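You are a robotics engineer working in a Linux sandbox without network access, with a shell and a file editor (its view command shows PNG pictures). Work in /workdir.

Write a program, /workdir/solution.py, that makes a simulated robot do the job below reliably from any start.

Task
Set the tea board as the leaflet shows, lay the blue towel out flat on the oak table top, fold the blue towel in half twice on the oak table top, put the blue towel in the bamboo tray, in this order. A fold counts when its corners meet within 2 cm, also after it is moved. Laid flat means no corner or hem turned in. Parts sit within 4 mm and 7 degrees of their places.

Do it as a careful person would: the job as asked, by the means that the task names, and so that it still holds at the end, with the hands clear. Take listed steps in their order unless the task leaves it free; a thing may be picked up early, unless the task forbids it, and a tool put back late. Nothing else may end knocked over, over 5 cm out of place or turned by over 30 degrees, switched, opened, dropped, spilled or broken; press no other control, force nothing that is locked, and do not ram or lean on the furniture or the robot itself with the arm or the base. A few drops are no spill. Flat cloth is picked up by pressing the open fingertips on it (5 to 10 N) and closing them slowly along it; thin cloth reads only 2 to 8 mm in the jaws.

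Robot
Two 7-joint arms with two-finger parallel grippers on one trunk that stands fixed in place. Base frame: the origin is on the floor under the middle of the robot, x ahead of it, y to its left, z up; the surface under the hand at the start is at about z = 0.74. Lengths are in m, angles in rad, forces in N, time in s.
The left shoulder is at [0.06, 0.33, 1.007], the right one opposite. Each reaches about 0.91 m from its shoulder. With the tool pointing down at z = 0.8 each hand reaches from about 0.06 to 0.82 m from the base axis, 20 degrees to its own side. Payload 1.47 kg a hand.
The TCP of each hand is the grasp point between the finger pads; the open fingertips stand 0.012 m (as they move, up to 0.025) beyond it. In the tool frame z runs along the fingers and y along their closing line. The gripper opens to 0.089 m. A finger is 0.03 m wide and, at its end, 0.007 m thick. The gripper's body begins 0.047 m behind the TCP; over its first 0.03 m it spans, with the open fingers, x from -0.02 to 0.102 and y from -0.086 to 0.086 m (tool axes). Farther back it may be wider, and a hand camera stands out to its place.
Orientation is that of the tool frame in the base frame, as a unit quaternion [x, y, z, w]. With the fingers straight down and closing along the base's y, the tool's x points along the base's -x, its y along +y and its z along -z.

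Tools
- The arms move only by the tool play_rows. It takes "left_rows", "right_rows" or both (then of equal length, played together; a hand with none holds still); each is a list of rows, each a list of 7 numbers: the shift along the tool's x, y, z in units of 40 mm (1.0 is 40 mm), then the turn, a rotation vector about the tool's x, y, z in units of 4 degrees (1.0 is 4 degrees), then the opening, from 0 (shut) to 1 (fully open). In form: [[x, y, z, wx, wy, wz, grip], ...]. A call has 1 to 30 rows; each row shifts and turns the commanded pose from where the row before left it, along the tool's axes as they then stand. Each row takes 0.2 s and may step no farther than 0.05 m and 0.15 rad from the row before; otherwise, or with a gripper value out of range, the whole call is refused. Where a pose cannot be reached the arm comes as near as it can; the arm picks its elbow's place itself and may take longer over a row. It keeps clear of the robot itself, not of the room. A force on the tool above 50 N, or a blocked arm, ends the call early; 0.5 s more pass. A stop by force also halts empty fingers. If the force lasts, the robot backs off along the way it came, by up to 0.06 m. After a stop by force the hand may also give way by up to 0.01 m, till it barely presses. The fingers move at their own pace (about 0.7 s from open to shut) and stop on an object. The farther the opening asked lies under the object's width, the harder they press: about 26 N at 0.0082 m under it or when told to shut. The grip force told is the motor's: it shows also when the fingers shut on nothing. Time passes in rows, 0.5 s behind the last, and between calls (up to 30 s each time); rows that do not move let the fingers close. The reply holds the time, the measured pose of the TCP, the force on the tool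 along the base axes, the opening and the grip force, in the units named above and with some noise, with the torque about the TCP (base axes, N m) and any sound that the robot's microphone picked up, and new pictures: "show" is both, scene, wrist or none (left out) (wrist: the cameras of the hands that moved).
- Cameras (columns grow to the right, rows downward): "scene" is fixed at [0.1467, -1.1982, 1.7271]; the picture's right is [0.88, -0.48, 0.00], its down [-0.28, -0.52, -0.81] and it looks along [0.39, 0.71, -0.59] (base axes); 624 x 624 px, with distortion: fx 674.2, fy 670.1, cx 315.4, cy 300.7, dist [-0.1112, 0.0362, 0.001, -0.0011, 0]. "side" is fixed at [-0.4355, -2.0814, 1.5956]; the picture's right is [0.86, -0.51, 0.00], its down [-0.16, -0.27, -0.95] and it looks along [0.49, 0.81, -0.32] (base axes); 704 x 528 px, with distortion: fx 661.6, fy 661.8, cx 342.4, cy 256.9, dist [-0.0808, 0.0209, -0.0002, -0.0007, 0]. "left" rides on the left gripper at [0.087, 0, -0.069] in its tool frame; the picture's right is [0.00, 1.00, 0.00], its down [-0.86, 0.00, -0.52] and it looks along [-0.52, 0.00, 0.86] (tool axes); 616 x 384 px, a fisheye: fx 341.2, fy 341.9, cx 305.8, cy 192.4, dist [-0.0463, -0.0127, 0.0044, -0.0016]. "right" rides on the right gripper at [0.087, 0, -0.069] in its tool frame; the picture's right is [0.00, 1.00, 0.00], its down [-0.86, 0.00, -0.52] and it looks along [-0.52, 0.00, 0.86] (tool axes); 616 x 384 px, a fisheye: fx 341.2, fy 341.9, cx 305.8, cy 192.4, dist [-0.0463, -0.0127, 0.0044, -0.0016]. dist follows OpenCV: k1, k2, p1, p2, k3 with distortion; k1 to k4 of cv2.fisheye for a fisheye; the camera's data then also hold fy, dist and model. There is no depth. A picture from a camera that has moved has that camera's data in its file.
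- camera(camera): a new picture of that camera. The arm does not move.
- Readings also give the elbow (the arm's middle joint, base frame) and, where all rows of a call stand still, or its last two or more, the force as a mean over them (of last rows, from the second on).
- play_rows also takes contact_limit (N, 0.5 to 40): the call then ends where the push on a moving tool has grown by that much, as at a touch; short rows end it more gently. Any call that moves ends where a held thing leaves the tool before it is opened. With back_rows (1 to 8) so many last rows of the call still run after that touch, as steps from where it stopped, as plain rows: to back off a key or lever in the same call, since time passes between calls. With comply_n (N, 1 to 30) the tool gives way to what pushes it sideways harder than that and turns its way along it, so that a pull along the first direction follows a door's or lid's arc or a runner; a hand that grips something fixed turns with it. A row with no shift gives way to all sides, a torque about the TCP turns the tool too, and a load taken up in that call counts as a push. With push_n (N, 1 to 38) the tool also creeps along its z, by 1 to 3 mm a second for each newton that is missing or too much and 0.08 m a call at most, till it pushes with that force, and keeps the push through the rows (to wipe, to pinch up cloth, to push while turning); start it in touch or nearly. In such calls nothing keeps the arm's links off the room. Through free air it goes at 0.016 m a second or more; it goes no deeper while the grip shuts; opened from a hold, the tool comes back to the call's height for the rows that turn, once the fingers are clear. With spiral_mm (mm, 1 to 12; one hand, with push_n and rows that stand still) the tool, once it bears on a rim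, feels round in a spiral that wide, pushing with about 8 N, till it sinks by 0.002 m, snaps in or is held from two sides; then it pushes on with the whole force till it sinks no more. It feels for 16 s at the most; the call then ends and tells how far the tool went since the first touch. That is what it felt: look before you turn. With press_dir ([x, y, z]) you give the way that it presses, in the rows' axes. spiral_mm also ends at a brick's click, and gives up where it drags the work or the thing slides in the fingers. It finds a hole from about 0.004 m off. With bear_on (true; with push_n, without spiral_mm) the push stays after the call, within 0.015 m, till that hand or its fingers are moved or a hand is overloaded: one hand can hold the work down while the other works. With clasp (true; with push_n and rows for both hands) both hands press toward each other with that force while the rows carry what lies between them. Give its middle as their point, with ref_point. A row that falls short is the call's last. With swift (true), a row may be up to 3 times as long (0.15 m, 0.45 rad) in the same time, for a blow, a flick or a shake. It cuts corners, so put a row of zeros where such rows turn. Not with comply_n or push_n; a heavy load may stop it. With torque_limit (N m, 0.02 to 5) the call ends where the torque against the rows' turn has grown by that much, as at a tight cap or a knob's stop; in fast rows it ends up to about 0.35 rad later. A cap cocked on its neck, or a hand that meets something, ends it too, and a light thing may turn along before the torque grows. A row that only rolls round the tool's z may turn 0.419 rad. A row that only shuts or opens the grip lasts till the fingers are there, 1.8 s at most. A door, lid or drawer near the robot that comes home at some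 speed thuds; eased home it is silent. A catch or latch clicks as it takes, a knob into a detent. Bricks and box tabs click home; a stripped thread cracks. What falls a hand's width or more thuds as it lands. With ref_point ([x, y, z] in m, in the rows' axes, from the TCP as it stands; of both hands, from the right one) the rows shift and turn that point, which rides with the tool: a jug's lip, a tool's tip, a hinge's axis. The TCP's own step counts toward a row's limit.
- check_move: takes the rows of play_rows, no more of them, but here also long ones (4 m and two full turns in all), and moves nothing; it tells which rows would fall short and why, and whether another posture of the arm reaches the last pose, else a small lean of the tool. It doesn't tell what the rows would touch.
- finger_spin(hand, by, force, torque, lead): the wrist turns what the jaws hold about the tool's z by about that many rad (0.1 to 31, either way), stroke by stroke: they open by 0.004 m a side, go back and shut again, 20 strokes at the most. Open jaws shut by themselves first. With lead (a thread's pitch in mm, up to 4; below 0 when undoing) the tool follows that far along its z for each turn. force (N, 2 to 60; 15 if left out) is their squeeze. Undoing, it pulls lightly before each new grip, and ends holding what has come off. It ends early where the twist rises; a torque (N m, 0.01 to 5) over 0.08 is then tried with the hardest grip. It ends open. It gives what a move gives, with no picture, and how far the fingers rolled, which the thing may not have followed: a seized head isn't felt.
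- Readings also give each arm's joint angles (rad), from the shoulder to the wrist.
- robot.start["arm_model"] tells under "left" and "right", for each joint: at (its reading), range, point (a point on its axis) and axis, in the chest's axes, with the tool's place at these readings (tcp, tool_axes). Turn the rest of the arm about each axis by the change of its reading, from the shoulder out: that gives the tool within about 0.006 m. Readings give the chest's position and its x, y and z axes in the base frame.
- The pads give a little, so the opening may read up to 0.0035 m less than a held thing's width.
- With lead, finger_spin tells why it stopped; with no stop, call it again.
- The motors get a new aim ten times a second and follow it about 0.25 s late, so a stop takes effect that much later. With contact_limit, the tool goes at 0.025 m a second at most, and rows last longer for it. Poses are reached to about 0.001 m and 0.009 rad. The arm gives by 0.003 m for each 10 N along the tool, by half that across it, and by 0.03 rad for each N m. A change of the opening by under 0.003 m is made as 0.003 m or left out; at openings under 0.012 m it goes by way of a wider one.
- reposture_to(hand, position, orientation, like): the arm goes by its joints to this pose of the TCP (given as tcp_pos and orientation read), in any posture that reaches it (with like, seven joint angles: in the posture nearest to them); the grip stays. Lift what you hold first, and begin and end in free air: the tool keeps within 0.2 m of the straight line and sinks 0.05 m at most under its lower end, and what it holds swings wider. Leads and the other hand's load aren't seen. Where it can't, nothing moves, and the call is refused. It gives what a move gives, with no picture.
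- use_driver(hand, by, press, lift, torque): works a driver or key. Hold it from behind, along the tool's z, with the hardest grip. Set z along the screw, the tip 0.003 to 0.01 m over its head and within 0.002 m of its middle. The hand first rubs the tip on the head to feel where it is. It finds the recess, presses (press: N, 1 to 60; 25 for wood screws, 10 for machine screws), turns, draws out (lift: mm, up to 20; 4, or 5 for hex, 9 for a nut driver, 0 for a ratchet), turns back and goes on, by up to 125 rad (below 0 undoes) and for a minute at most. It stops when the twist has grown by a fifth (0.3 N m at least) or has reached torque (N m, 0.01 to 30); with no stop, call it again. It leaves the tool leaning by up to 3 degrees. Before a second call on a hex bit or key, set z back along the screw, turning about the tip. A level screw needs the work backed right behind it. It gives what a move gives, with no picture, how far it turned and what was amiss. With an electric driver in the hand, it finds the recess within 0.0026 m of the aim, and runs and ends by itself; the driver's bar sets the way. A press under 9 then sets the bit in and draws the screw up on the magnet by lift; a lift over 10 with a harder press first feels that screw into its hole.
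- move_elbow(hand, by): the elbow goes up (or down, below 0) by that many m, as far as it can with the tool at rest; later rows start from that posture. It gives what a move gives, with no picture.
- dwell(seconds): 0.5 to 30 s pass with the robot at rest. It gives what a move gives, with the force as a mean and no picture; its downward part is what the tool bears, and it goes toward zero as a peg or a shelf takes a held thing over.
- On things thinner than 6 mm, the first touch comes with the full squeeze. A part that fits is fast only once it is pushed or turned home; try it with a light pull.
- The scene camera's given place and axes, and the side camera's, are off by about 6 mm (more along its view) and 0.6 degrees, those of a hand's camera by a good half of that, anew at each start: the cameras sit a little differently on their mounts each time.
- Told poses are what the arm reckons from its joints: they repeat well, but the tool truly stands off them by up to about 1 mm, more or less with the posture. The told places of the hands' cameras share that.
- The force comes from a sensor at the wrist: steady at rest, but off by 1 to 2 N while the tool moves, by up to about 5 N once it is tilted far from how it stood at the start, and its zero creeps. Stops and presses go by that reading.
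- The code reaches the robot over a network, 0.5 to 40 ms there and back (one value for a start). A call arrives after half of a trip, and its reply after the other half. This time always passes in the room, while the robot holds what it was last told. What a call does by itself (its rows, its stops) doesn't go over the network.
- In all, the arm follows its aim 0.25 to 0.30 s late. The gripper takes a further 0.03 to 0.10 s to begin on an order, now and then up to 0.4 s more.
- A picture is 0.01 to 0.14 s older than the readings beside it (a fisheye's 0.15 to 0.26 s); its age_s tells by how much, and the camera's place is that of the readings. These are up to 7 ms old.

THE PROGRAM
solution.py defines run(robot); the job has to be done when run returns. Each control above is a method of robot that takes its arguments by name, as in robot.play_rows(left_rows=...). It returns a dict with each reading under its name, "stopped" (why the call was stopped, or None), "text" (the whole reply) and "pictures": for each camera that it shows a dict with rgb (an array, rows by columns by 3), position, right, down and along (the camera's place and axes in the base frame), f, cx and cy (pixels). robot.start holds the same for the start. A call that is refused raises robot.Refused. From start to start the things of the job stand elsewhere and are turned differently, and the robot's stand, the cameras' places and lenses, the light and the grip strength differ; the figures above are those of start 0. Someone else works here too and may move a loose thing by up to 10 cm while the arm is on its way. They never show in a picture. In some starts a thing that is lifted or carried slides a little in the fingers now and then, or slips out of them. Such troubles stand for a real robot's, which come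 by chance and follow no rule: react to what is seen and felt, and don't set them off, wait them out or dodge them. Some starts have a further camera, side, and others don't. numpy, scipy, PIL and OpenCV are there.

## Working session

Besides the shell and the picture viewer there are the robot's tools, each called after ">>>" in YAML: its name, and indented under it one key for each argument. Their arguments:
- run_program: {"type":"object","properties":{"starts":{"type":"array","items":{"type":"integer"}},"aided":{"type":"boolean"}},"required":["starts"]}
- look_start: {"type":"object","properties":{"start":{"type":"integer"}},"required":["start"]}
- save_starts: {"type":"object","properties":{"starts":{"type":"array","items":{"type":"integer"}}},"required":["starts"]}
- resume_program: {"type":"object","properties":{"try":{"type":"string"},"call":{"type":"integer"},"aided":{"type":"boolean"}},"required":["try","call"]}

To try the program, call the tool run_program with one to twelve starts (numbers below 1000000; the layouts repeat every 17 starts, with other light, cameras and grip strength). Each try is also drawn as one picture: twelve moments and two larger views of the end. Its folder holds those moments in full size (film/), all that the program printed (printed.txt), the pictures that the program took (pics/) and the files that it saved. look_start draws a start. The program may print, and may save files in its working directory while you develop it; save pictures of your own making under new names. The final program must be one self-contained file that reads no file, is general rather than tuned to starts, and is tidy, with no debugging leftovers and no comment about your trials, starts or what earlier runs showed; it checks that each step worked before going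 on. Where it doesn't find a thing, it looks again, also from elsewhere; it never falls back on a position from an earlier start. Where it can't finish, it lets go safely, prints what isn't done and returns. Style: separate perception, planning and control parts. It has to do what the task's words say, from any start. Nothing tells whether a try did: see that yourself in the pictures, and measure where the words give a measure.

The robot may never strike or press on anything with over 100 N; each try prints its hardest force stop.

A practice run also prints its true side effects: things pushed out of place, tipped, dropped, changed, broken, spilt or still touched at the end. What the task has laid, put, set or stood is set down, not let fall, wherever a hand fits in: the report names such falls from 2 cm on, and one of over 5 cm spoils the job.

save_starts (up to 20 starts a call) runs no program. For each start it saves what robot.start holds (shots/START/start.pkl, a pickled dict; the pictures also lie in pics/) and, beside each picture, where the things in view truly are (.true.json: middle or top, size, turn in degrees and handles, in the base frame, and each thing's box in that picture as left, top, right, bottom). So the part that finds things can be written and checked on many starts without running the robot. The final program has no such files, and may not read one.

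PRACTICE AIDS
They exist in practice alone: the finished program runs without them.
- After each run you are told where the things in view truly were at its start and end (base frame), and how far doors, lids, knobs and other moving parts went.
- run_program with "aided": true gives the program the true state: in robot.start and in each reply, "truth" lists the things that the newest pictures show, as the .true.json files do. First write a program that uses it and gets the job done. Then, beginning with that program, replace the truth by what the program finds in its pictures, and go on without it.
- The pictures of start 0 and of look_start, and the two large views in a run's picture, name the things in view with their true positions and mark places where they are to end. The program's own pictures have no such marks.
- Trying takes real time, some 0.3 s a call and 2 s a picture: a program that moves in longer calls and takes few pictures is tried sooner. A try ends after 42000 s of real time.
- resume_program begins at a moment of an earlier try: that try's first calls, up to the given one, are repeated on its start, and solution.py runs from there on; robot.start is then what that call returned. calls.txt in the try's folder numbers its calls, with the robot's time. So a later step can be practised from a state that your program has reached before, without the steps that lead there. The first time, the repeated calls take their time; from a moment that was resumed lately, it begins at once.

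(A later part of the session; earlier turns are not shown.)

```bash
cd /workdir; ls; ls parts dev; wc -l parts/*.py; cat build.sh
```

```text
build.sh
dev
parts
pics
runs
shots
solution.py
start0
dev:
ana13.py
base0.py
cam.py
cfeat.py
dbg.py
exp1.py
exp2.py
exp3.py
exp4.py
exp5.py
exp6.py
hems.py
kites.py
lib.py
logs.sh
mock.py
mont.py
moves.py
states.py
wrap.py

parts:
00_head.py
10_geometry.py
20_view.py
22_tea_sight.py
24_table_sight.py
25_tray_sight.py
26_cloth_sight.py
40_plan.py
44_cloth_plan.py
50_control.py
60_station.py
70_tea.py
75_cloth_hands.py
80_towel.py
   15 parts/00_head.py
   87 parts/10_geometry.py
   72 parts/20_view.py
  262 parts/22_tea_sight.py
   68 parts/24_table_sight.py
   61 parts/25_tray_sight.py
  136 parts/26_cloth_sight.py
  151 parts/40_plan.py
  297 parts/44_cloth_plan.py
  126 parts/50_control.py
   61 parts/60_station.py
  295 parts/70_tea.py
   79 parts/75_cloth_hands.py
  137 parts/80_towel.py
 1847 total
#!/bin/bash
# usage: build.sh dev/expN.py
cd /workdir && cat parts/*.py dev/wrap.py "$@" > solution.py && python3 -c "import ast;ast.parse(open('solution.py').read())" && wc -l solution.py
```

```bash
cd /workdir; cat parts/00_head.py parts/10_geometry.py parts/20_view.py
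```

```text
"""Set the tea board, then spread the towel, fold it twice and put it in the tray.

The file has four parts: geometry, perception (pictures -> places), planning
(places -> poses) and control (poses -> motion), followed by the job itself.
Lengths are in metres, angles in radians, places in the robot's base frame.
"""
import itertools
import math
from dataclasses import dataclass, field, replace

import cv2
import numpy as np
from scipy import ndimage, optimize
from scipy.spatial.transform import Rotation


# ---------------------------------------------------------------- geometry

TOOL_DOWN = np.diag([-1.0, 1.0, -1.0])
CAMERA_IN_TOOL = np.array([0.087, 0.0, -0.069])
CAMERA_TILT = 0.543                 # between the hand camera's axis and the fingers
CAMERA_AXES = np.array([[0.0, 1.0, 0.0], [-math.cos(CAMERA_TILT), 0.0, -math.sin(CAMERA_TILT)],
                        [-math.sin(CAMERA_TILT), 0.0, math.cos(CAMERA_TILT)]])      # right, down, along
MAX_OPENING = 0.089
SHOULDER = {"left": np.array([0.06, 0.33, 1.007]), "right": np.array([0.06, -0.33, 1.007])}
OTHER = {"left": "right", "right": "left"}
UP = np.array([0.0, 0.0, 1.0])


def norm(v):
    return float(np.linalg.norm(v))


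def unit(v):
    return np.asarray(v, float) / max(norm(v), 1e-9)


def heading(angle):
    return np.array([math.cos(angle), math.sin(angle)])


def angle_of(v):
    return math.atan2(v[1], v[0])


def left_of(v):
    return np.array([-v[1], v[0]])


def wrap(angle, period=2 * math.pi):
    return (angle + period / 2) % period - period / 2


def turned(points, angle):
    c, s = math.cos(angle), math.sin(angle)
    return np.asarray(points, float) @ np.array([[c, s], [-s, c]])


def at(xy, z):
    """Points of the plane, lifted to the height z."""
    xy = np.asarray(xy, float)[..., :2]
    return np.concatenate([xy, np.broadcast_to(z, xy.shape[:-1])[..., None]], -1)


@dataclass
class Pose:
    """A tool pose. With no lean the fingers point down; yaw is not wrapped.

    At yaw 0 the jaws close along y and the camera is on the robot's side.
    lean is the way that the fingers swing out, its length the angle.
    """
    p: np.ndarray
    yaw: float
    lean: np.ndarray = field(default_factory=lambda: np.zeros(2))

    @property
    def axes(self):
        swing = Rotation.from_rotvec([self.lean[1], -self.lean[0], 0.0])
        return (swing * Rotation.from_euler("z", self.yaw)).as_matrix() @ TOOL_DOWN

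    @staticmethod
    def from_axes(p, axes, yaw_near):
        lean = unit(axes[:2, 2]) * math.acos(np.clip(-axes[2, 2], -1, 1))
        twist = Pose(p, 0.0, lean).axes.T @ axes
        yaw = -math.atan2(twist[1, 0], twist[0, 0])
        return Pose(np.array(p, float), yaw_near + wrap(yaw - yaw_near), lean)

    def toward(self, other, t):
        return Pose(self.p + t * (other.p - self.p), self.yaw + t * (other.yaw - self.yaw),
                    self.lean + t * (other.lean - self.lean))

    def at_height(self, z):
        return replace(self, p=at(self.p, z))

    def shifted(self, by):
        return replace(self, p=self.p + by)


def finger_reach(opening):
    """How far the fingertips stand beyond the TCP; they swing out as they close."""
    return float(np.interp(opening, [0.0, 0.03, 0.05, 0.07, MAX_OPENING], [0.025, 0.0248, 0.0228, 0.0185, 0.012]))


# ---------------------------------------------------------------- perception: pictures

class View:
    """One picture of a hand camera, with its lens model and colours relative to the oak."""

    def __init__(self, picture, pose, opening, mount):
        self.told_axes, self.told_place = CAMERA_AXES @ pose.axes.T, pose.p + pose.axes @ CAMERA_IN_TOOL
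        self.focal = np.array([picture["f"], picture.get("fy", picture["f"])])
        self.middle = np.array([picture["cx"], picture["cy"]])
        self.lens = np.array(picture["dist"], float)
        self.remount(mount)
        self.rgb = np.asarray(picture["rgb"], np.float32)
        self.clear = self._clear_of_fingers(opening)
        logs = np.log(cv2.GaussianBlur(self.rgb, (0, 0), 0.6) + 6)
        tones = np.dstack([logs[..., 1], logs[..., 0] - logs[..., 1], logs[..., 1] - logs[..., 2]])
        self.tones = (tones - self._oak_tone(tones)).astype(np.float32)

    def remount(self, mount):
        """Corrects the told place by a shift and a turn along the camera's own axes."""
        self.place = self.told_place + mount[:3] @ self.told_axes
        self.axes = Rotation.from_rotvec(mount[3:]).as_matrix() @ self.told_axes

    def project(self, points):
        return self._through_lens((np.asarray(points, float) - self.place) @ self.axes.T)

    def sample(self, points, image=None):
        """The tones (lightness, red over green, green over blue) at points, and which are in view."""
        pixels = self.project(points).astype(np.float32)
        shape = pixels.shape[:-1]
        grid = pixels.reshape(-1, shape[-1] if shape else 1, 2)
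        image = self.tones if image is None else image
        values = cv2.remap(image, grid, None, cv2.INTER_LINEAR, borderMode=cv2.BORDER_REPLICATE)
        seen = cv2.remap(self.clear, grid, None, cv2.INTER_NEAREST)
        return values.reshape(shape + image.shape[2:]), seen.reshape(shape) > 0

    def slide_to(self, points, z):
        """Moves points along their lines of sight to the height z."""
        rays = np.asarray(points, float) - self.place
        return self.place + rays * ((z - self.place[2]) / rays[..., 2])[..., None]

    def _through_lens(self, q):
        r = np.maximum(np.hypot(q[..., 0], q[..., 1]), 1e-9)
        angle = np.minimum(np.arctan2(r, q[..., 2]), 1.4)
        bent = angle * np.polyval([*self.lens[3::-1], 1.0], angle * angle)
        return q[..., :2] * (bent / r)[..., None] * self.focal + self.middle

    def _clear_of_fingers(self, opening):
        height, width = self.rgb.shape[:2]
        clear = np.zeros((height, width), np.uint8)
        clear[2:-2, 2:-2] = 1
        rows, columns = np.mgrid[:height, :width]
        clear[np.hypot(columns - self.middle[0], rows - self.middle[1]) > 335] = 0
        tip = finger_reach(opening)
        for side in (-1, 1):
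            for thick, low, high in ((0.009, tip + 0.002, tip - 0.03), (0.013, tip - 0.012, tip - 0.04),
                                     (0.03, tip - 0.032, tip - 0.07)):
                corners = np.array(list(itertools.product(
                    (-0.017, 0.018), side * (opening / 2 + np.array([-0.002, thick])), (low, high))))
                pixels = self._through_lens((corners - CAMERA_IN_TOOL) @ CAMERA_AXES.T)
                cv2.fillConvexPoly(clear, cv2.convexHull(np.round(pixels).astype(np.int32)), 0)
        return clear

    def _oak_tone(self, tones):
        """The commonest strongly yellow-brown tone of the picture."""
        usable = tones[self.clear > 0][::7]
        warm = usable[(usable[:, 1] + usable[:, 2] > 0.3) & (usable[:, 2] > 0.5 * usable[:, 1])
                      & (usable[:, 1] > 0)]
        warm = warm if len(warm) > 100 else usable
        warm = warm[warm[:, 0] >= np.percentile(warm[:, 0], 30)]
        return np.median(warm[warm[:, 2] >= np.percentile(warm[:, 2], 30)], axis=0)
```

```bash
cd /workdir; cat parts/22_tea_sight.py parts/24_table_sight.py parts/25_tray_sight.py
```

```text
# ---------------------------------------------------------------- perception: the tea set

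def soft(x, width):
    return np.clip(0.5 + x / (2 * width), 0.0, 1.0)


def is_green(t):
    return soft(-0.2 - t[..., 1] + 0.5 * t[..., 2], 0.06)


def is_clay(t):
    return soft(t[..., 1] - 0.135, 0.04)


def is_grey(t):
    return soft(-0.1 - t[..., 1], 0.03) * soft(-0.17 - t[..., 2], 0.04) * (1 - is_green(t)) * (1 - is_blue(t))


def is_blue(t):
    return soft(-0.47 - t[..., 2], 0.05)


def is_dark_wood(t):
    return soft(-0.35 - t[..., 0], 0.15) * soft(t[..., 1] - 0.015, 0.025) * soft(-0.02 - t[..., 2], 0.03)


def is_oak(t):
    return soft(0.085 - abs(t[..., 1] - 0.01), 0.02) * soft(t[..., 2] + 0.11, 0.03) * soft(t[..., 0] + 0.9, 0.1)


@dataclass(frozen=True, eq=False)
class Kind:
    """A round part. Rims are (radius, height, change of tone outward); bands are
    (inner radius, outer radius, colour test, weight) at the first rim's height."""
    name: str
    radius: float
    height: float
    rims: tuple
    bands: tuple
    grip_width: float
    grip_height: float      # of the fingertips, over the part's foot


LIGHTER, DARKER = (1.0, 0.0, 0.0), (-1.0, 0.0, 0.0)
POT = Kind("teapot", 0.043, 0.064, ((0.0241, 0.064, LIGHTER),),
           ((0.0, 0.036, is_clay, 1.0), (0.0, 0.02, lambda t: soft(-1.05 - t[..., 0], 0.3), 0.3)), 0.086, 0.012)
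INFUSER = Kind("infuser", 0.030, 0.038, ((0.0297, 0.038, (0.0, 1.5, 1.5)), (0.0214, 0.038, LIGHTER)),
               ((0.02, 0.028, is_grey, 1.0), (0.033, 0.037, is_grey, -0.8)), 0.059, 0.029)
LID = Kind("lid", 0.029, 0.032, ((0.0294, 0.0085, (0.3, -2.5, 1.0)),),
           ((0.0, 0.026, is_clay, 1.0), (0.034, 0.039, is_clay, -0.8)), 0.014, 0.019)
CUP = Kind("cup", 0.024, 0.041, ((0.0207, 0.041, LIGHTER),),
           ((0.0, 0.021, is_green, 1.0), (0.03, 0.034, is_green, -0.5)), 0.048, 0.017)

BOARD_SIZE = np.array([0.259, 0.155])
BOARD_TOP, RING_TOP = 0.012, 0.017
POT_SEAT = np.array([-0.0685, 0.0])
CUP_SEATS = np.array([[0.0225, -0.0364], [0.0225, 0.0364], [0.089, -0.0364], [0.089, 0.0364]])
RINGS = [(POT_SEAT, 0.0317, 0.0376)] + [(seat, 0.0169, 0.023) for seat in CUP_SEATS]


@dataclass(eq=False)
class Thing:
    kind: Kind
    foot: np.ndarray        # the middle of its underside
    quality: float = 0.0
    spout: float = 0.0      # the teapot's only: the way that it points


@dataclass
class Board:
    middle: np.ndarray      # on the table
    yaw: float              # from the teapot's seat toward the cups' seats
    quality: float = 0.0

    def point(self, local, height=BOARD_TOP):
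        return at(self.middle[:2] + turned(local, self.yaw), self.middle[2] + height)


def spokes(count):
    angles = np.arange(count) * 2 * math.pi / count
    return np.stack([np.cos(angles), np.sin(angles)], -1)


def plane_grid(low, high, step):
    xs, ys = np.arange(low[0], high[0], step), np.arange(low[1], high[1], step)
    return np.stack(np.meshgrid(xs, ys, indexing="ij"), -1)


def part_outline(kind, foot, count=48):
    """Points on a part's rims, their outward normals and the changes of tone across them."""
    out = spokes(count)
    return (np.vstack([foot + at(out * radius, z) for radius, z, _ in kind.rims]),
            np.vstack([at(out, 0.0)] * len(kind.rims)),
            np.vstack([np.tile(change, (count, 1)) for _, _, change in kind.rims]))


def board_outline(board, eye, rings=RINGS):
    """Like part_outline; a wall that faces the eye ends at its foot, any other at its top."""
    pieces = []
    for seat, inner, outer in rings:
        out = spokes(32)
        pieces.append((seat + out * inner, -out, BOARD_TOP, RING_TOP, DARKER))
        pieces.append((seat + out * outer, out, BOARD_TOP, RING_TOP, DARKER))
    for out in spokes(4):
        along = np.linspace(-0.45, 0.45, 20)[:, None] * left_of(out)
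        pieces.append(((out / 2 + along) * BOARD_SIZE, np.tile(out, (20, 1)), 0.0, BOARD_TOP, LIGHTER))
    points, normals, changes = [], [], []
    for local, out, low, high, change in pieces:
        rim, normal = board.point(local, high), at(turned(out, board.yaw), 0.0)
        rim[np.sum((eye - rim) * normal, 1) > 0, 2] -= high - low
        points.append(rim)
        normals.append(normal)
        changes.append(np.tile(change, (len(rim), 1)))
    return np.vstack(points), np.vstack(normals), np.vstack(changes)


def find_edges(view, outline, reach):
    """The sharpest fitting edge along each normal: which points have one, its pixel, the
    normal in the picture, and how many points are in view."""
    points, normals, changes = outline
    across = view.project(points + normals * 0.001) - view.project(points - normals * 0.001)
    step = 0.002 * 0.5 / max(np.median(np.linalg.norm(across, axis=1)), 0.2)
    count = int(reach / step) + 4
    offsets = np.arange(-count, count + 1) * step
    tones, seen = view.sample(points[:, None] + normals[:, None] * offsets[:, None])
    level = np.einsum("nkc,nc->nk", tones, changes)
    slope = (level[:, 4:] - level[:, :-4]) * (seen[:, 4:] & seen[:, :-4])
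    best = np.argmax(slope[:, 1:-1], 1) + 1
    a, b, c = (slope[np.arange(len(best)), best + k] for k in (-1, 0, 1))
    shift = offsets[best + 2] + step * np.clip((a - c) / np.minimum(2 * (a - 2 * b + c), -1e-6), -0.5, 0.5)
    in_view = seen[:, count - 3:count + 4].all(1)
    found = np.flatnonzero(in_view & (b > 0.06) & (b >= a) & (b >= c))
    pixels = view.project(points + normals * shift[:, None])
    tangents = np.cross(UP, normals) * 0.001
    along = view.project(points + tangents) - view.project(points - tangents)
    across = np.stack([along[:, 1], -along[:, 0]], -1) / np.linalg.norm(along, axis=1)[:, None]
    return found, pixels[found], across[found], int(in_view.sum())


def fit_outline(views, outline_of, guess, spread, reaches=(0.005, 0.002)):
    """Fits the values behind outline_of(values, view) to the edges in the views. spread is how
    far each may stray from the guess. Returns them, and the share of the outline that fits."""
    guess, spread = np.asarray(guess, float), np.asarray(spread, float)
    values, steps, quality = guess, np.zeros(len(guess)), 0.0
    for reach in reaches:
        edges = [find_edges(view, outline_of(values, view), reach) for view in views]

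        def misses(trial):
            parts = []
            for view, (found, pixels, across, _) in zip(views, edges):
                points = outline_of(trial, view)[0][found]
                parts.append(np.sum((view.project(points) - pixels) * across, 1))
            return np.concatenate(parts)

        if sum(len(e[0]) for e in edges) < 12:
            return guess, 0.0
        steps = optimize.least_squares(lambda s: np.append(misses(guess + s * spread), 0.3 * s), steps,
                                       loss="cauchy", f_scale=0.6, max_nfev=15, xtol=1e-3, ftol=1e-3).x
        values = guess + steps * spread
        whole = len(views) * len(outline_of(values, views[0])[0])
        distance = min(norm(outline_of(values, view)[0].mean(0) - view.place) for view in views)
        leeway = max(1.3, 0.0008 * views[0].focal[0] / distance)
        quality = np.sum(abs(misses(values)) < leeway) / max(sum(e[3] for e in edges), 0.45 * whole)
    return values, float(quality)


def fit_part(view, kind, foot, spread=(0.01, 0.01, 0.0), reaches=(0.005, 0.002)):
    """The part's exact place near foot; spread is how unsure that is along each axis."""
    foot, quality = fit_outline([view], lambda foot, _: part_outline(kind, foot), foot, spread, reaches)
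    inner, outer, has_colour, _ = kind.bands[0]
    band = np.linspace(inner, outer, 4)[:, None, None] * spokes(16)
    tones, seen = view.sample(foot + at(band, kind.rims[0][1]))
    coloured = seen.any() and has_colour(tones)[seen].mean() > 0.4
    return Thing(kind, foot, quality if coloured else 0.0)


def find_parts(view, kind, z, low, high, most=4):
    """Parts of a kind that stand at the height z within a rectangle, the clearest first."""
    step = 0.002
    grid = plane_grid(np.subtract(low, 0.04), np.add(high, 0.04), step)
    tones, seen = view.sample(at(grid, z + kind.rims[0][1]))
    radius = np.linalg.norm(plane_grid((-0.04, -0.04), (0.041, 0.041), step), axis=-1)
    score = np.zeros(seen.shape, np.float32)
    for inner, outer, test, weight in kind.bands:
        band = ((radius >= inner) & (radius <= outer)).astype(np.float32)
        hits = cv2.filter2D((test(tones) * seen).astype(np.float32), -1, band / band.sum())
        score += weight * hits
    peaks = np.argwhere((score == ndimage.maximum_filter(score, 15)) & (score > 0.45))
    things = []
    for i, j in sorted(peaks, key=lambda ij: -score[tuple(ij)])[:most + 6]:
        thing = fit_part(view, kind, at(grid[i, j], z), reaches=(0.009, 0.005, 0.002))
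        inside = np.all(thing.foot[:2] >= low) and np.all(thing.foot[:2] <= high)
        if inside and thing.quality > 0.62 and all(norm(thing.foot - t.foot) > 0.03 for t in things):
            things.append(thing)
    return sorted(things, key=lambda t: -t.quality)[:most]


SPOUT_LINE = np.array([[0.048, 0.030], [0.053, 0.034], [0.058, 0.039], [0.061, 0.044], [0.064, 0.050], [0.066, 0.054]])
HANDLE_LINE = np.array([[0.046, 0.049], [0.052, 0.050], [0.059, 0.049], [0.065, 0.044], [0.068, 0.036],
                        [0.066, 0.027], [0.059, 0.021], [0.052, 0.020]])


def find_spout(views, foot):
    """The way that the teapot's spout points, and by how much it beats the opposite way."""
    line = np.vstack([SPOUT_LINE, HANDLE_LINE * [-1, 1]])
    ways = spokes(360)
    points = foot + at(ways[:, None] * line[:, :1], np.broadcast_to(line[:, 1], (360, len(line))))
    aside = at(np.stack([-ways[:, 1], ways[:, 0]], -1), 0.0)[:, None] * 0.008
    scores = np.zeros(360)
    for view in views:
        tones, seen = view.sample(points)
        redness = np.clip(tones[..., 1] - 0.3 * tones[..., 2], 0.05, 0.3) / 0.25
        sight = points - view.place
        beside = np.cross(sight / np.linalg.norm(sight, axis=-1, keepdims=True), foot + 0.032 * UP - points)
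        weight = seen * (np.linalg.norm(beside, axis=-1) > 0.043)
        scores += np.sum((redness - 0.7) * weight, 1) / len(line)
    scores = ndimage.gaussian_filter1d(scores, 2, mode="wrap")
    best = int(np.argmax(scores))
    rival = max(scores[(best + k) % 360] for k in range(30, 331))
    return wrap(math.radians(best)), float(scores[best] - rival)


def fit_board(views, board, rings=RINGS, reaches=(0.004, 0.002)):
    def outline(values, view):
        return board_outline(Board(at(values[:2], board.middle[2]), values[2]), view.place, rings)

    values, quality = fit_outline(views, outline, (*board.middle[:2], board.yaw), (0.01, 0.01, 0.05), reaches)
    return Board(at(values[:2], board.middle[2]), values[2], quality)


def find_board(view, z, low, high, rings=RINGS):
    """The board within a rectangle, or None. Dark wood gives its outline, the rings its front."""
    step = 0.003
    grid = plane_grid(np.subtract(low, 0.16), np.add(high, 0.16), step)
    tones, seen = view.sample(at(grid, z + BOARD_TOP))
    wood = ((is_dark_wood(tones) * (1 - is_clay(tones)) - 0.8 * is_oak(tones) - is_grey(tones)) * seen).astype(np.float32)
    patch = plane_grid((-0.159, -0.159), (0.16, 0.16), step)
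    candidates = []
    for yaw in np.radians(np.arange(0, 180, 4)):
        beyond = np.max(abs(turned(patch, -yaw)) - BOARD_SIZE / 2, -1)
        kernel = (beyond < 0) * (1.0 + 2.0 * (beyond > -0.012)) - 3.0 * ((beyond > 0) & (beyond < 0.012))
        score = cv2.filter2D(wood, -1, kernel.astype(np.float32), borderType=cv2.BORDER_CONSTANT)
        i, j = np.unravel_index(np.argmax(score), score.shape)
        candidates.append((score[i, j], grid[i, j], yaw))
    _, middle, yaw = max(candidates, key=lambda c: c[0])
    boards = [fit_board([view], Board(at(middle, z), yaw + flip), rings, (0.008, 0.004, 0.002)) for flip in (0, math.pi)]
    best = max(boards, key=lambda b: b.quality)
    return best if best.quality > 0.55 else None


def calibrate(views, board):
    """The camera's true seat on its mount and the board's place, from views of it from all round."""
    def outline(values, view):
        view.remount(values[3:])
        return board_outline(Board(at(values[:2], board.middle[2]), values[2]), view.place)

    spread = (0.01, 0.01, 0.05) + (0.003,) * 3 + (0.008,) * 3
    values, quality = fit_outline(views, outline, (*board.middle[:2], board.yaw, *np.zeros(6)), spread,
                                  (0.007, 0.005, 0.003, 0.002))
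    return values[3:], Board(at(values[:2], board.middle[2]), values[2], quality)


# ---------------------------------------------------------------- perception: the table

MAP_LOW, MAP_HIGH, MAP_STEP = (0.1, -0.8), (1.05, 0.8), 0.005
MAP_GRID = plane_grid(MAP_LOW, MAP_HIGH, MAP_STEP)


def map_cells(points):
    cells = np.round((np.asarray(points)[..., :2] - MAP_LOW) / MAP_STEP).astype(int)
    return tuple(np.moveaxis(np.clip(cells, 0, np.array(MAP_GRID.shape[:2]) - 1), -1, 0))


def biggest_patch(mask):
    labels, count = ndimage.label(mask)
    return labels == 1 + np.argmax(np.bincount(labels.ravel())[1:]) if count else mask


class TableMap:
    """Where bare table top has been seen, and where something else."""

    def __init__(self):
        self.top = np.zeros(MAP_GRID.shape[:2], bool)
        self.seen = np.zeros_like(self.top)

    def add(self, view, z):
        tones, seen = view.sample(at(MAP_GRID, z))
        seen &= np.linalg.norm(MAP_GRID - view.place[:2], axis=-1) < 1.3 * (view.place[2] - z)
        self.top |= biggest_patch(ndimage.binary_opening((is_oak(tones) > 0.5) & seen, np.ones((3, 3))))
        self.seen |= seen

    def add_under(self, points):
        """Counts in the table under something that stands on it."""
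        covered = np.zeros_like(self.top)
        covered[map_cells(points)] = True
        self.top |= ndimage.binary_dilation(covered, np.ones((5, 5)))

    def surface(self):
        """The table top with the gaps closed that things on it leave."""
        padded = np.pad(biggest_patch(self.top), 12)
        closed = ndimage.binary_closing(padded, np.ones((21, 21)))
        return ndimage.binary_fill_holes(closed)[12:-12, 12:-12]

    def backdrop(self, z):
        """Points of what leans at the far side of the table: the leaflet, or the wall."""
        surface, points = self.surface(), []
        rises = np.arange(0.0, 0.28, 0.015)
        for j in range(0, surface.shape[1], 2):
            on = np.flatnonzero(surface[:, j])
            if len(on) < 30:
                continue
            ends = np.flatnonzero(~surface[:, j] & self.seen[:, j] & (np.arange(len(surface)) > on[29]))
            if len(ends):
                points.append(at(MAP_GRID[ends[0], j] + rises[:, None] * [0.48, 0.0], z + rises))
        return np.vstack(points) if points else np.zeros((0, 3))


def towel_points(views, z):
    """Points over the towel, as high as a crumpled one may stand."""
    blue, bare = np.zeros(MAP_GRID.shape[:2], bool), np.zeros(MAP_GRID.shape[:2], bool)
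    for view in views:
        tones, seen = view.sample(at(MAP_GRID, z + 0.01))
        blue |= seen & (is_blue(tones) > 0.5)
        bare |= seen & (is_oak(tones) > 0.5)
    cloth = ndimage.binary_closing(blue & ~bare, np.ones((3, 3)))
    cloth = biggest_patch(ndimage.binary_opening(cloth, np.ones((3, 3))))
    heights = np.minimum(0.06, 0.01 + 2.0 * MAP_STEP * ndimage.distance_transform_edt(cloth))
    return at(MAP_GRID[cloth], z + heights[cloth])


# ---------------------------------------------------------------- perception: the tray

TRAY_HALF, TRAY_RIM, TRAY_FLOOR = 0.1, 0.022, 0.005


@dataclass
class Tray:
    middle: np.ndarray
    yaw: float
    quality: float = 0.0

    def rim(self, count=30):
        """Points along the middle of the rim, and the ways out from them."""
        outs = np.repeat(turned(spokes(4), self.yaw), count, axis=0)
        along = np.tile(np.linspace(-1, 1, count), 4)[:, None] * turned(outs, math.pi / 2)
        return self.middle + TRAY_HALF * (outs + along), outs

    def beyond(self, points):
        """How far points lie outside the rim; negative inside."""
        return np.max(abs(turned(np.asarray(points)[..., :2] - self.middle, -self.yaw)), -1) - TRAY_HALF


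def rim_contrast(view, points, outs, z):
    """How much lighter wood is at points than beside them, where a wall would face the camera."""
    toward = np.sign(np.sum((view.place[:2] - points) * outs, -1, keepdims=True))
    (top, seen), (wall, seen_too) = (view.sample(at(points + toward * outs * by, z + TRAY_RIM)) for by in (0.0, 0.0055))
    wooden = (np.minimum(top[..., 2], wall[..., 2]) > -0.14) & (np.maximum(top[..., 1], wall[..., 1]) < 0.11)
    usable = seen & seen_too & (np.minimum(top[..., 2], wall[..., 2]) > -0.3)
    return np.tanh((top[..., 0] - wall[..., 0]) / 0.15) * (wooden & usable), usable


def fit_tray(view, tray, z, least=30):
    """Measures a tray near where it was; its quality is the share of the rim in view that fits."""
    def contrast(values):
        return rim_contrast(view, *Tray(values[:2], values[2]).rim(), z)

    guess = np.array([*tray.middle, tray.yaw])
    values = optimize.minimize(lambda v: 50 * norm((v - guess) * [1, 1, 0.1]) - contrast(v)[0].sum(), guess, method="Nelder-Mead",
                               options={"initial_simplex": guess + np.vstack([np.zeros(3), np.diag([0.003, 0.003, 0.02])]),
                                        "xatol": 2e-4, "fatol": 0.05}).x
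    found, usable = contrast(values)
    return Tray(values[:2], values[2], float(np.sum(found > 0.25) / max(usable.sum(), least)))


def find_tray(view, z):
    """The tray, if most of it is in the picture."""
    step = 0.003
    grid = plane_grid(view.place[:2] - 0.55, view.place[:2] + 0.55, step)
    patch = plane_grid((-0.141, -0.141), (0.142, 0.142), step)
    candidates = []
    for yaw in np.radians(np.arange(-45, 45, 3.75)):
        score = 0.0
        for out in turned(np.eye(2), yaw):
            lines = (abs(abs(patch @ out) - TRAY_HALF) < 0.6 * step) & (abs(patch @ left_of(out)) < TRAY_HALF)
            contrast = rim_contrast(view, grid, out, z)[0].astype(np.float32)
            score = score + cv2.filter2D(contrast, -1, (lines / lines.sum()).astype(np.float32), borderType=cv2.BORDER_CONSTANT)
        i, j = np.unravel_index(np.argmax(score), score.shape)
        candidates.append(Tray(grid[i, j], yaw, score[i, j] / 2))
    best = fit_tray(view, max(candidates, key=lambda tray: tray.quality), z, 85)
    return best if best.quality > 0.75 else None
```

```bash
cd /workdir; cat parts/26_cloth_sight.py parts/40_plan.py
```

```text
# ---------------------------------------------------------------- perception: the towel

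SIDE = 0.292


@dataclass
class Corner:
    """Where two straight stretches of the outline meet; sides are their ways from there."""
    index: int
    point: np.ndarray
    sides: np.ndarray
    missing: float          # how far the cloth stays short of the point
    chance: float           # that it is one of the towel's own four


class Cloth:
    """The towel as one picture shows it, mapped onto the plane of the table."""

    STEP = 0.0015
    PACE = 0.002            # between the points of the outline

    def __init__(self, view, z, near):
        self.low = np.asarray(near[:2]) - 0.36
        self.grid = plane_grid(self.low, self.low + 0.72, self.STEP)
        self.tones, self.seen = view.sample(at(self.grid, z + 0.002))
        blue = ndimage.binary_opening(self.seen & (self.tones[..., 2] < -0.6), np.ones((2, 2)))
        pale = self.seen & (self.tones[..., 2] < -0.25) & (ndimage.distance_transform_edt(~blue) * self.STEP < 0.012)
        self.mask = ndimage.binary_fill_holes(biggest_patch(ndimage.binary_opening(pale, np.ones((3, 3)))))
        self.area = self.mask.sum() * self.STEP ** 2
        self.found = self.area > 0.003
        self.whole = self.found and bool(self.seen[ndimage.binary_dilation(self.mask, np.ones((5, 5)))].all())
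        self.middle = self.grid[self.mask].mean(0) if self.found else np.asarray(near[:2])
        if self.found:
            self.red = self.tones[..., 0] + self.tones[..., 1]
            inside = ndimage.distance_transform_edt(self.mask) * self.STEP > 0.0095
            self.slopes = [ndimage.gaussian_filter(self.red, 1.0, order=order) * inside for order in ((1, 0), (0, 1))]
            self.outline = self._outline()
            self.along = self._chords(-7, 7)
            self.inward = turned(self.along, math.pi / 2)
            self.hem, self.level = self._look_inward()
            self.corners = self._corners()

    def at(self, image, points):
        cells = (np.asarray(points) - self.low) / self.STEP
        return ndimage.map_coordinates(image, np.moveaxis(cells, -1, 0), order=1, mode="nearest")

    def stretch(self, first, last):
        """The indices of the outline from first to last, counterclockwise."""
        return np.arange(first, first + (last - first) % len(self.outline) + 1) % len(self.outline)

    def bends(self, reach):
        """How far the outline turns to the left at each point, judged over reach points to either side."""
        before, after = self._chords(-reach, 0), self._chords(0, reach)
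        return wrap(np.arctan2(after[:, 1], after[:, 0]) - np.arctan2(before[:, 1], before[:, 0]))

    def _chords(self, first, last):
        chords = np.roll(self.outline, -last, 0) - np.roll(self.outline, -first, 0)
        return chords / np.maximum(np.linalg.norm(chords, axis=1, keepdims=True), 1e-9)

    def _outline(self):
        """Evenly spaced points round the cloth, counterclockwise."""
        line = max(cv2.findContours(self.mask.astype(np.uint8), cv2.RETR_EXTERNAL, cv2.CHAIN_APPROX_NONE)[0], key=len)
        line = ndimage.gaussian_filter1d(self.low + line[:, 0, ::-1] * self.STEP, 1.0, axis=0, mode="wrap")
        line = np.vstack([line, line[:1]])
        run = np.append(0, np.cumsum(np.linalg.norm(np.diff(line, axis=0), axis=1)))
        marks = np.arange(0, run[-1], self.PACE)
        return np.stack([np.interp(marks, run, line[:, k]) for k in (0, 1)], -1)

    def _look_inward(self):
        """How much each point of the outline looks like a hem, and how level the cloth lies there.

        The stripes meet a hem squarely and keep a check's width from it; at a fold they don't.
        Level cloth is of a deeper blue than sloping cloth.
        """
        points = self.outline[:, None] + np.linspace(0.011, 0.034, 9)[:, None] * self.inward[:, None]
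        across = sum(self.at(slope, points) * self.inward[:, k:k + 1] for k, slope in enumerate(self.slopes))
        crossings = ndimage.uniform_filter1d((across ** 2).mean(1), 21, mode="wrap")
        depth = ndimage.minimum_filter(ndimage.uniform_filter(self.tones[..., 1] + self.tones[..., 2], 3), 5)
        deepest = np.percentile(depth[self.mask], 10)
        level = np.clip(1 - (self.at(depth, points) - deepest) / 0.35, 0, 1).mean(1)
        return 1 / (1 + (crossings / 0.002) ** 2), ndimage.uniform_filter1d(level, 15, mode="wrap")

    def _corners(self):
        bends, count, corners = self.bends(16), len(self.outline), []
        for i in np.flatnonzero((bends == ndimage.maximum_filter1d(bends, 25, mode="wrap")) & (bends > 0.95)):
            arms = [self.outline[(i + sign * np.arange(6, 23)) % count] for sign in (1, -1)]
            sides = np.array([unit(arm[-5:].mean(0) - arm[:5].mean(0)) for arm in arms])
            angle = math.atan2(sides[1] @ left_of(sides[0]), sides[0] @ sides[1])
            if 0.4 < angle < 2.2:
                first, second = arms[0].mean(0), arms[1].mean(0)
                point = first + sides[0] * np.linalg.solve(sides.T, second - first)[0]
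                missing = np.linalg.norm(self.outline - point, axis=1).min()
                corners.append(Corner(int(i), point, sides, missing, self._chance(point, sides, angle, missing)))
        return corners

    def _chance(self, point, sides, angle, missing):
        """The towel's own corners are square and sharp, stick far out, and are plain blue up to
        the first stripe."""
        patch = point + plane_grid((0, 0), (0.057, 0.057), 0.002) @ sides
        red = self.at(self.red, patch)
        stripe = max(line[21:28].max() - line[6:17].max() for line in (red[:, 5:17].mean(1), red[5:17].mean(0)))
        pattern = np.hypot(*(self.at(slope, patch[5:16, 5:16]) for slope in self.slopes)).mean()
        out = norm(point - self.middle) / np.linalg.norm(self.outline - self.middle, axis=1).max()
        odds = (2.3 * stripe - 1.3 * math.log(pattern + 0.005) - 190 * missing - 2.1 * abs(angle - math.pi / 2)
                + 3.9 * out - 6.8)
        return 1 / (1 + math.exp(-odds))

    def box(self):
        """The corners of the smallest rectangle round the cloth, counterclockwise."""
        box = cv2.boxPoints(cv2.minAreaRect((self.outline * 1000).astype(np.float32))).astype(float) / 1000
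        return box if (box[2] - box[1]) @ left_of(box[1] - box[0]) > 0 else box[::-1]

    def four_corners(self):
        """The corners that lie at those of the box, or None if one is missing."""
        found = [min(self.corners, key=lambda corner: norm(corner.point - place), default=None) for place in self.box()]
        fits = all(corner and norm(corner.point - place) < 0.03 for corner, place in zip(found, self.box()))
        return found if fits else None

    def is_flat(self):
        corners = self.four_corners()
        if not (self.whole and corners) or self.area < 0.95 * SIDE ** 2:
            return False
        points = np.array([corner.point for corner in corners])
        sides = np.linalg.norm(points - np.roll(points, 1, 0), axis=1)
        return sides.min() > SIDE - 0.014 and max(corner.missing for corner in corners) < 0.0055

    def moved(self, view, place, z):
        """How far the outline near a place lies from where a closer view shows it."""
        near = np.linalg.norm(self.outline - place, axis=1) < 0.045
        offsets = np.arange(-0.03, 0.0301, 0.001)
        tones, seen = view.sample(at(self.outline[near, None] + offsets[:, None] * self.inward[near, None], z + 0.002))
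        cloth = tones[..., 2] < -0.25
        wrong = np.sum((cloth != (offsets > 0)) & seen & (abs(offsets) < 0.021), 1) * 0.001
        return float(np.percentile(wrong, 60)) if near.any() else 0.0

# ---------------------------------------------------------------- planning: room for the hand

def body_points(thing):
    """Points on a part's outside."""
    kind, rim = thing.kind, spokes(20)
    if kind is POT:
        line = np.vstack([SPOUT_LINE + [0.004, 0.003], (HANDLE_LINE + [0.004, 0.003]) * [-1, 1]])
        levels = ((0.035, 0.012), (0.043, 0.025), (0.041, 0.042), (0.032, 0.064), (0.015, 0.064))
        extra = [at(line[:, :1] * heading(thing.spout), line[:, 1])]
    elif kind is LID:
        levels, extra = ((0.029, 0.009), (0.018, 0.015), (0.007, 0.032)), []
    else:
        levels = [(kind.radius, kind.height * share) for share in (0.4, 0.7, 1.0)] + [(0.012, kind.height)]
        extra = []
    return thing.foot + np.vstack([at(rim * radius, z) for radius, z in levels] + extra)


def board_points(board):
    local = plane_grid(-BOARD_SIZE / 2, BOARD_SIZE / 2 + 0.001, 0.01295).reshape(-1, 2)
    rings = [board.point(seat + spokes(20) * outer, RING_TOP) for seat, _, outer in RINGS]
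    return np.vstack([board.point(local)] + rings)


def hand_boxes(opening):
    """The hand as boxes (low and high corner) in the tool's frame, for its side toward +y."""
    tip, half = finger_reach(opening), opening / 2
    return np.array([[[-0.015, half, tip - 0.014], [0.015, half + 0.007, tip]],
                     [[-0.015, half, tip - 0.036], [0.015, half + 0.011, tip - 0.014]],
                     [[-0.018, half, -0.047], [0.018, half + 0.03, tip - 0.036]],
                     [[-0.02, 0.0, -0.08], [0.04, max(0.06, half + 0.042), -0.047]],
                     [[0.04, 0.0, -0.12], [0.112, 0.027, -0.047]],
                     [[-0.07, 0.0, -0.26], [0.06, 0.06, -0.08]]])


def hand_room(pose, opening, clutter):
    """The least distance between the hand and any of the points."""
    local = (clutter[np.linalg.norm(clutter[:, :2] - pose.p[:2], axis=1) < 0.22] - pose.p) @ pose.axes
    local[:, 1] = abs(local[:, 1])
    boxes = hand_boxes(opening)
    outside = np.maximum(boxes[:, 0] - local[:, None], local[:, None] - boxes[:, 1])
    gaps = np.linalg.norm(np.maximum(outside, 0), axis=-1) + np.minimum(outside.max(-1), 0)
    return float(gaps.min(initial=0.1))


def yaw_range(hand, place):
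    """The yaws that the last joint allows with some to spare, over a place."""
    bearing = angle_of(place[:2] - SHOULDER[hand][:2])
    return (bearing - 6.0, bearing - 0.2) if hand == "right" else (bearing + 0.2, bearing + 6.0)


def allowed_yaw(hand, place, wish):
    return float(np.clip(wish, *yaw_range(hand, place)))


def easy_posture(hand, pose):
    """Rough joint angles for a pose, with the elbow up and no joint near its end."""
    bearing, stretch = angle_of(pose.p[:2] - SHOULDER[hand][:2]), arm_stretch(hand, pose)
    mirror = 1 if hand == "right" else -1
    return [mirror * bearing, 3.6 * stretch - 1.5, 0.0, 3.6 - 3.7 * stretch, 0.0, 1.2,
            float(np.clip(mirror * (bearing - pose.yaw) - math.pi, -2.9, 2.9))]


def arm_stretch(hand, pose):
    """How far the wrist is from the shoulder; the arm is straight at about 0.65."""
    along = pose.axes[:, 2]
    flange = pose.p - 0.247 * along - SHOULDER[hand]
    return norm(flange - 0.076 * unit(flange - (flange @ along) * along))


def looking_at(target, distance, yaw, tilt=CAMERA_TILT):
    """The pose from which the camera has the target in its middle; with the full tilt, from above."""
    pose = Pose(np.zeros(3), yaw, -heading(yaw) * tilt)
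    return replace(pose, p=target - pose.axes @ (distance * CAMERA_AXES[2] + CAMERA_IN_TOOL))


# ---------------------------------------------------------------- planning: moving a part

def approach_opening(kind):
    return min(MAX_OPENING, kind.grip_width + (0.02 if kind is LID else 0.012))


def holding(kind, foot, yaw):
    return Pose(foot + UP * (kind.grip_height + finger_reach(kind.grip_width)), yaw)


def plan_grip(hand, thing, seat, spout, clutter, yaw_now):
    """The yaws at which to take a part and to set it on its seat."""
    kind, opening = thing.kind, approach_opening(thing.kind)

    def options(foot, yaws):
        low, high = yaw_range(hand, foot)
        return [(yaw, min(0.012, hand_room(holding(kind, foot, yaw), opening, clutter)))
                for yaw in yaws if low <= yaw <= high]

    if kind is POT:
        askew = np.radians([0, -12, 12, -24, 24, -36, 36])
        yaws = (np.arange(-3, 4)[:, None] * math.pi + askew).ravel()
        pairs = [(a, b) for a in options(thing.foot, wrap(thing.spout) + yaws) for b in options(seat, wrap(spout) + yaws)
                 if abs(wrap((b[0] - a[0]) - (spout - thing.spout))) < 0.01]
    else:
        yaws = np.radians(np.arange(-400, 401, 10))
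        pairs = itertools.product(options(thing.foot, yaws), options(seat, yaws))

    def merit(pair):
        (take, room), (put, room_after) = pair
        askew = abs(wrap(take - thing.spout, math.pi)) if kind is POT else 0.0
        return (2000 * min(room, room_after) + 500 * (room + room_after) - 20 * askew
                - abs(put - take) - 0.7 * abs(take - yaw_now))

    (take, _), (put, _) = max(pairs, key=merit)
    return take, put


def plan_carry(start, end, radius, clutter, surface):
    """A way for a part's foot that keeps low: over the table, and round things rather than over them."""
    def height(a, b):
        span = b[:2] - a[:2]
        share = np.clip((clutter[:, :2] - a[:2]) @ span / max(span @ span, 1e-9), 0, 1)
        near = np.linalg.norm(clutter[:, :2] - a[:2] - share[:, None] * span, axis=1) < radius
        return max(start[2], clutter[near, 2].max(initial=0.0)) + 0.011

    def cost(way):
        legs = list(zip(way, way[1:]))
        return sum(norm(b[:2] - a[:2]) * (0.012 + height(a, b) - start[2]) for a, b in legs) + 0.0005 * len(legs)

    inland = ndimage.binary_erosion(surface, np.ones((17, 17)))[::5, ::5]
    stops = MAP_GRID[::5, ::5][inland]
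    detour = np.linalg.norm(stops - start[:2], axis=1) + np.linalg.norm(stops - end[:2], axis=1)
    stops = stops[detour < norm(end[:2] - start[:2]) + 0.2]
    way = min([[start, end]] + [[start, at(stop, 0.0), end] for stop in stops], key=cost)
    heights = [height(a, b) for a, b in zip(way, way[1:])]
    heights[-1] = max(heights[-1], end[2])
    points = []
    for a, b, z in zip(way, way[1:], heights):
        points += [at(a, z), at(b, z)]
    return points


def keep_clear(poses, opening, clutter):
    """Raises the level legs of a way until the hand has room all along them."""
    for i, (a, b) in enumerate(zip(poses, poses[1:])):
        if norm((b.p - a.p)[:2]) < 0.01:
            continue
        for _ in range(8):
            if all(hand_room(a.toward(b, t), opening, clutter) > 0.004 for t in np.linspace(0, 1, 16)):
                break
            a, b = a.shifted(0.01 * UP), b.shifted(0.01 * UP)
        poses[i], poses[i + 1] = a, b
    return poses
```

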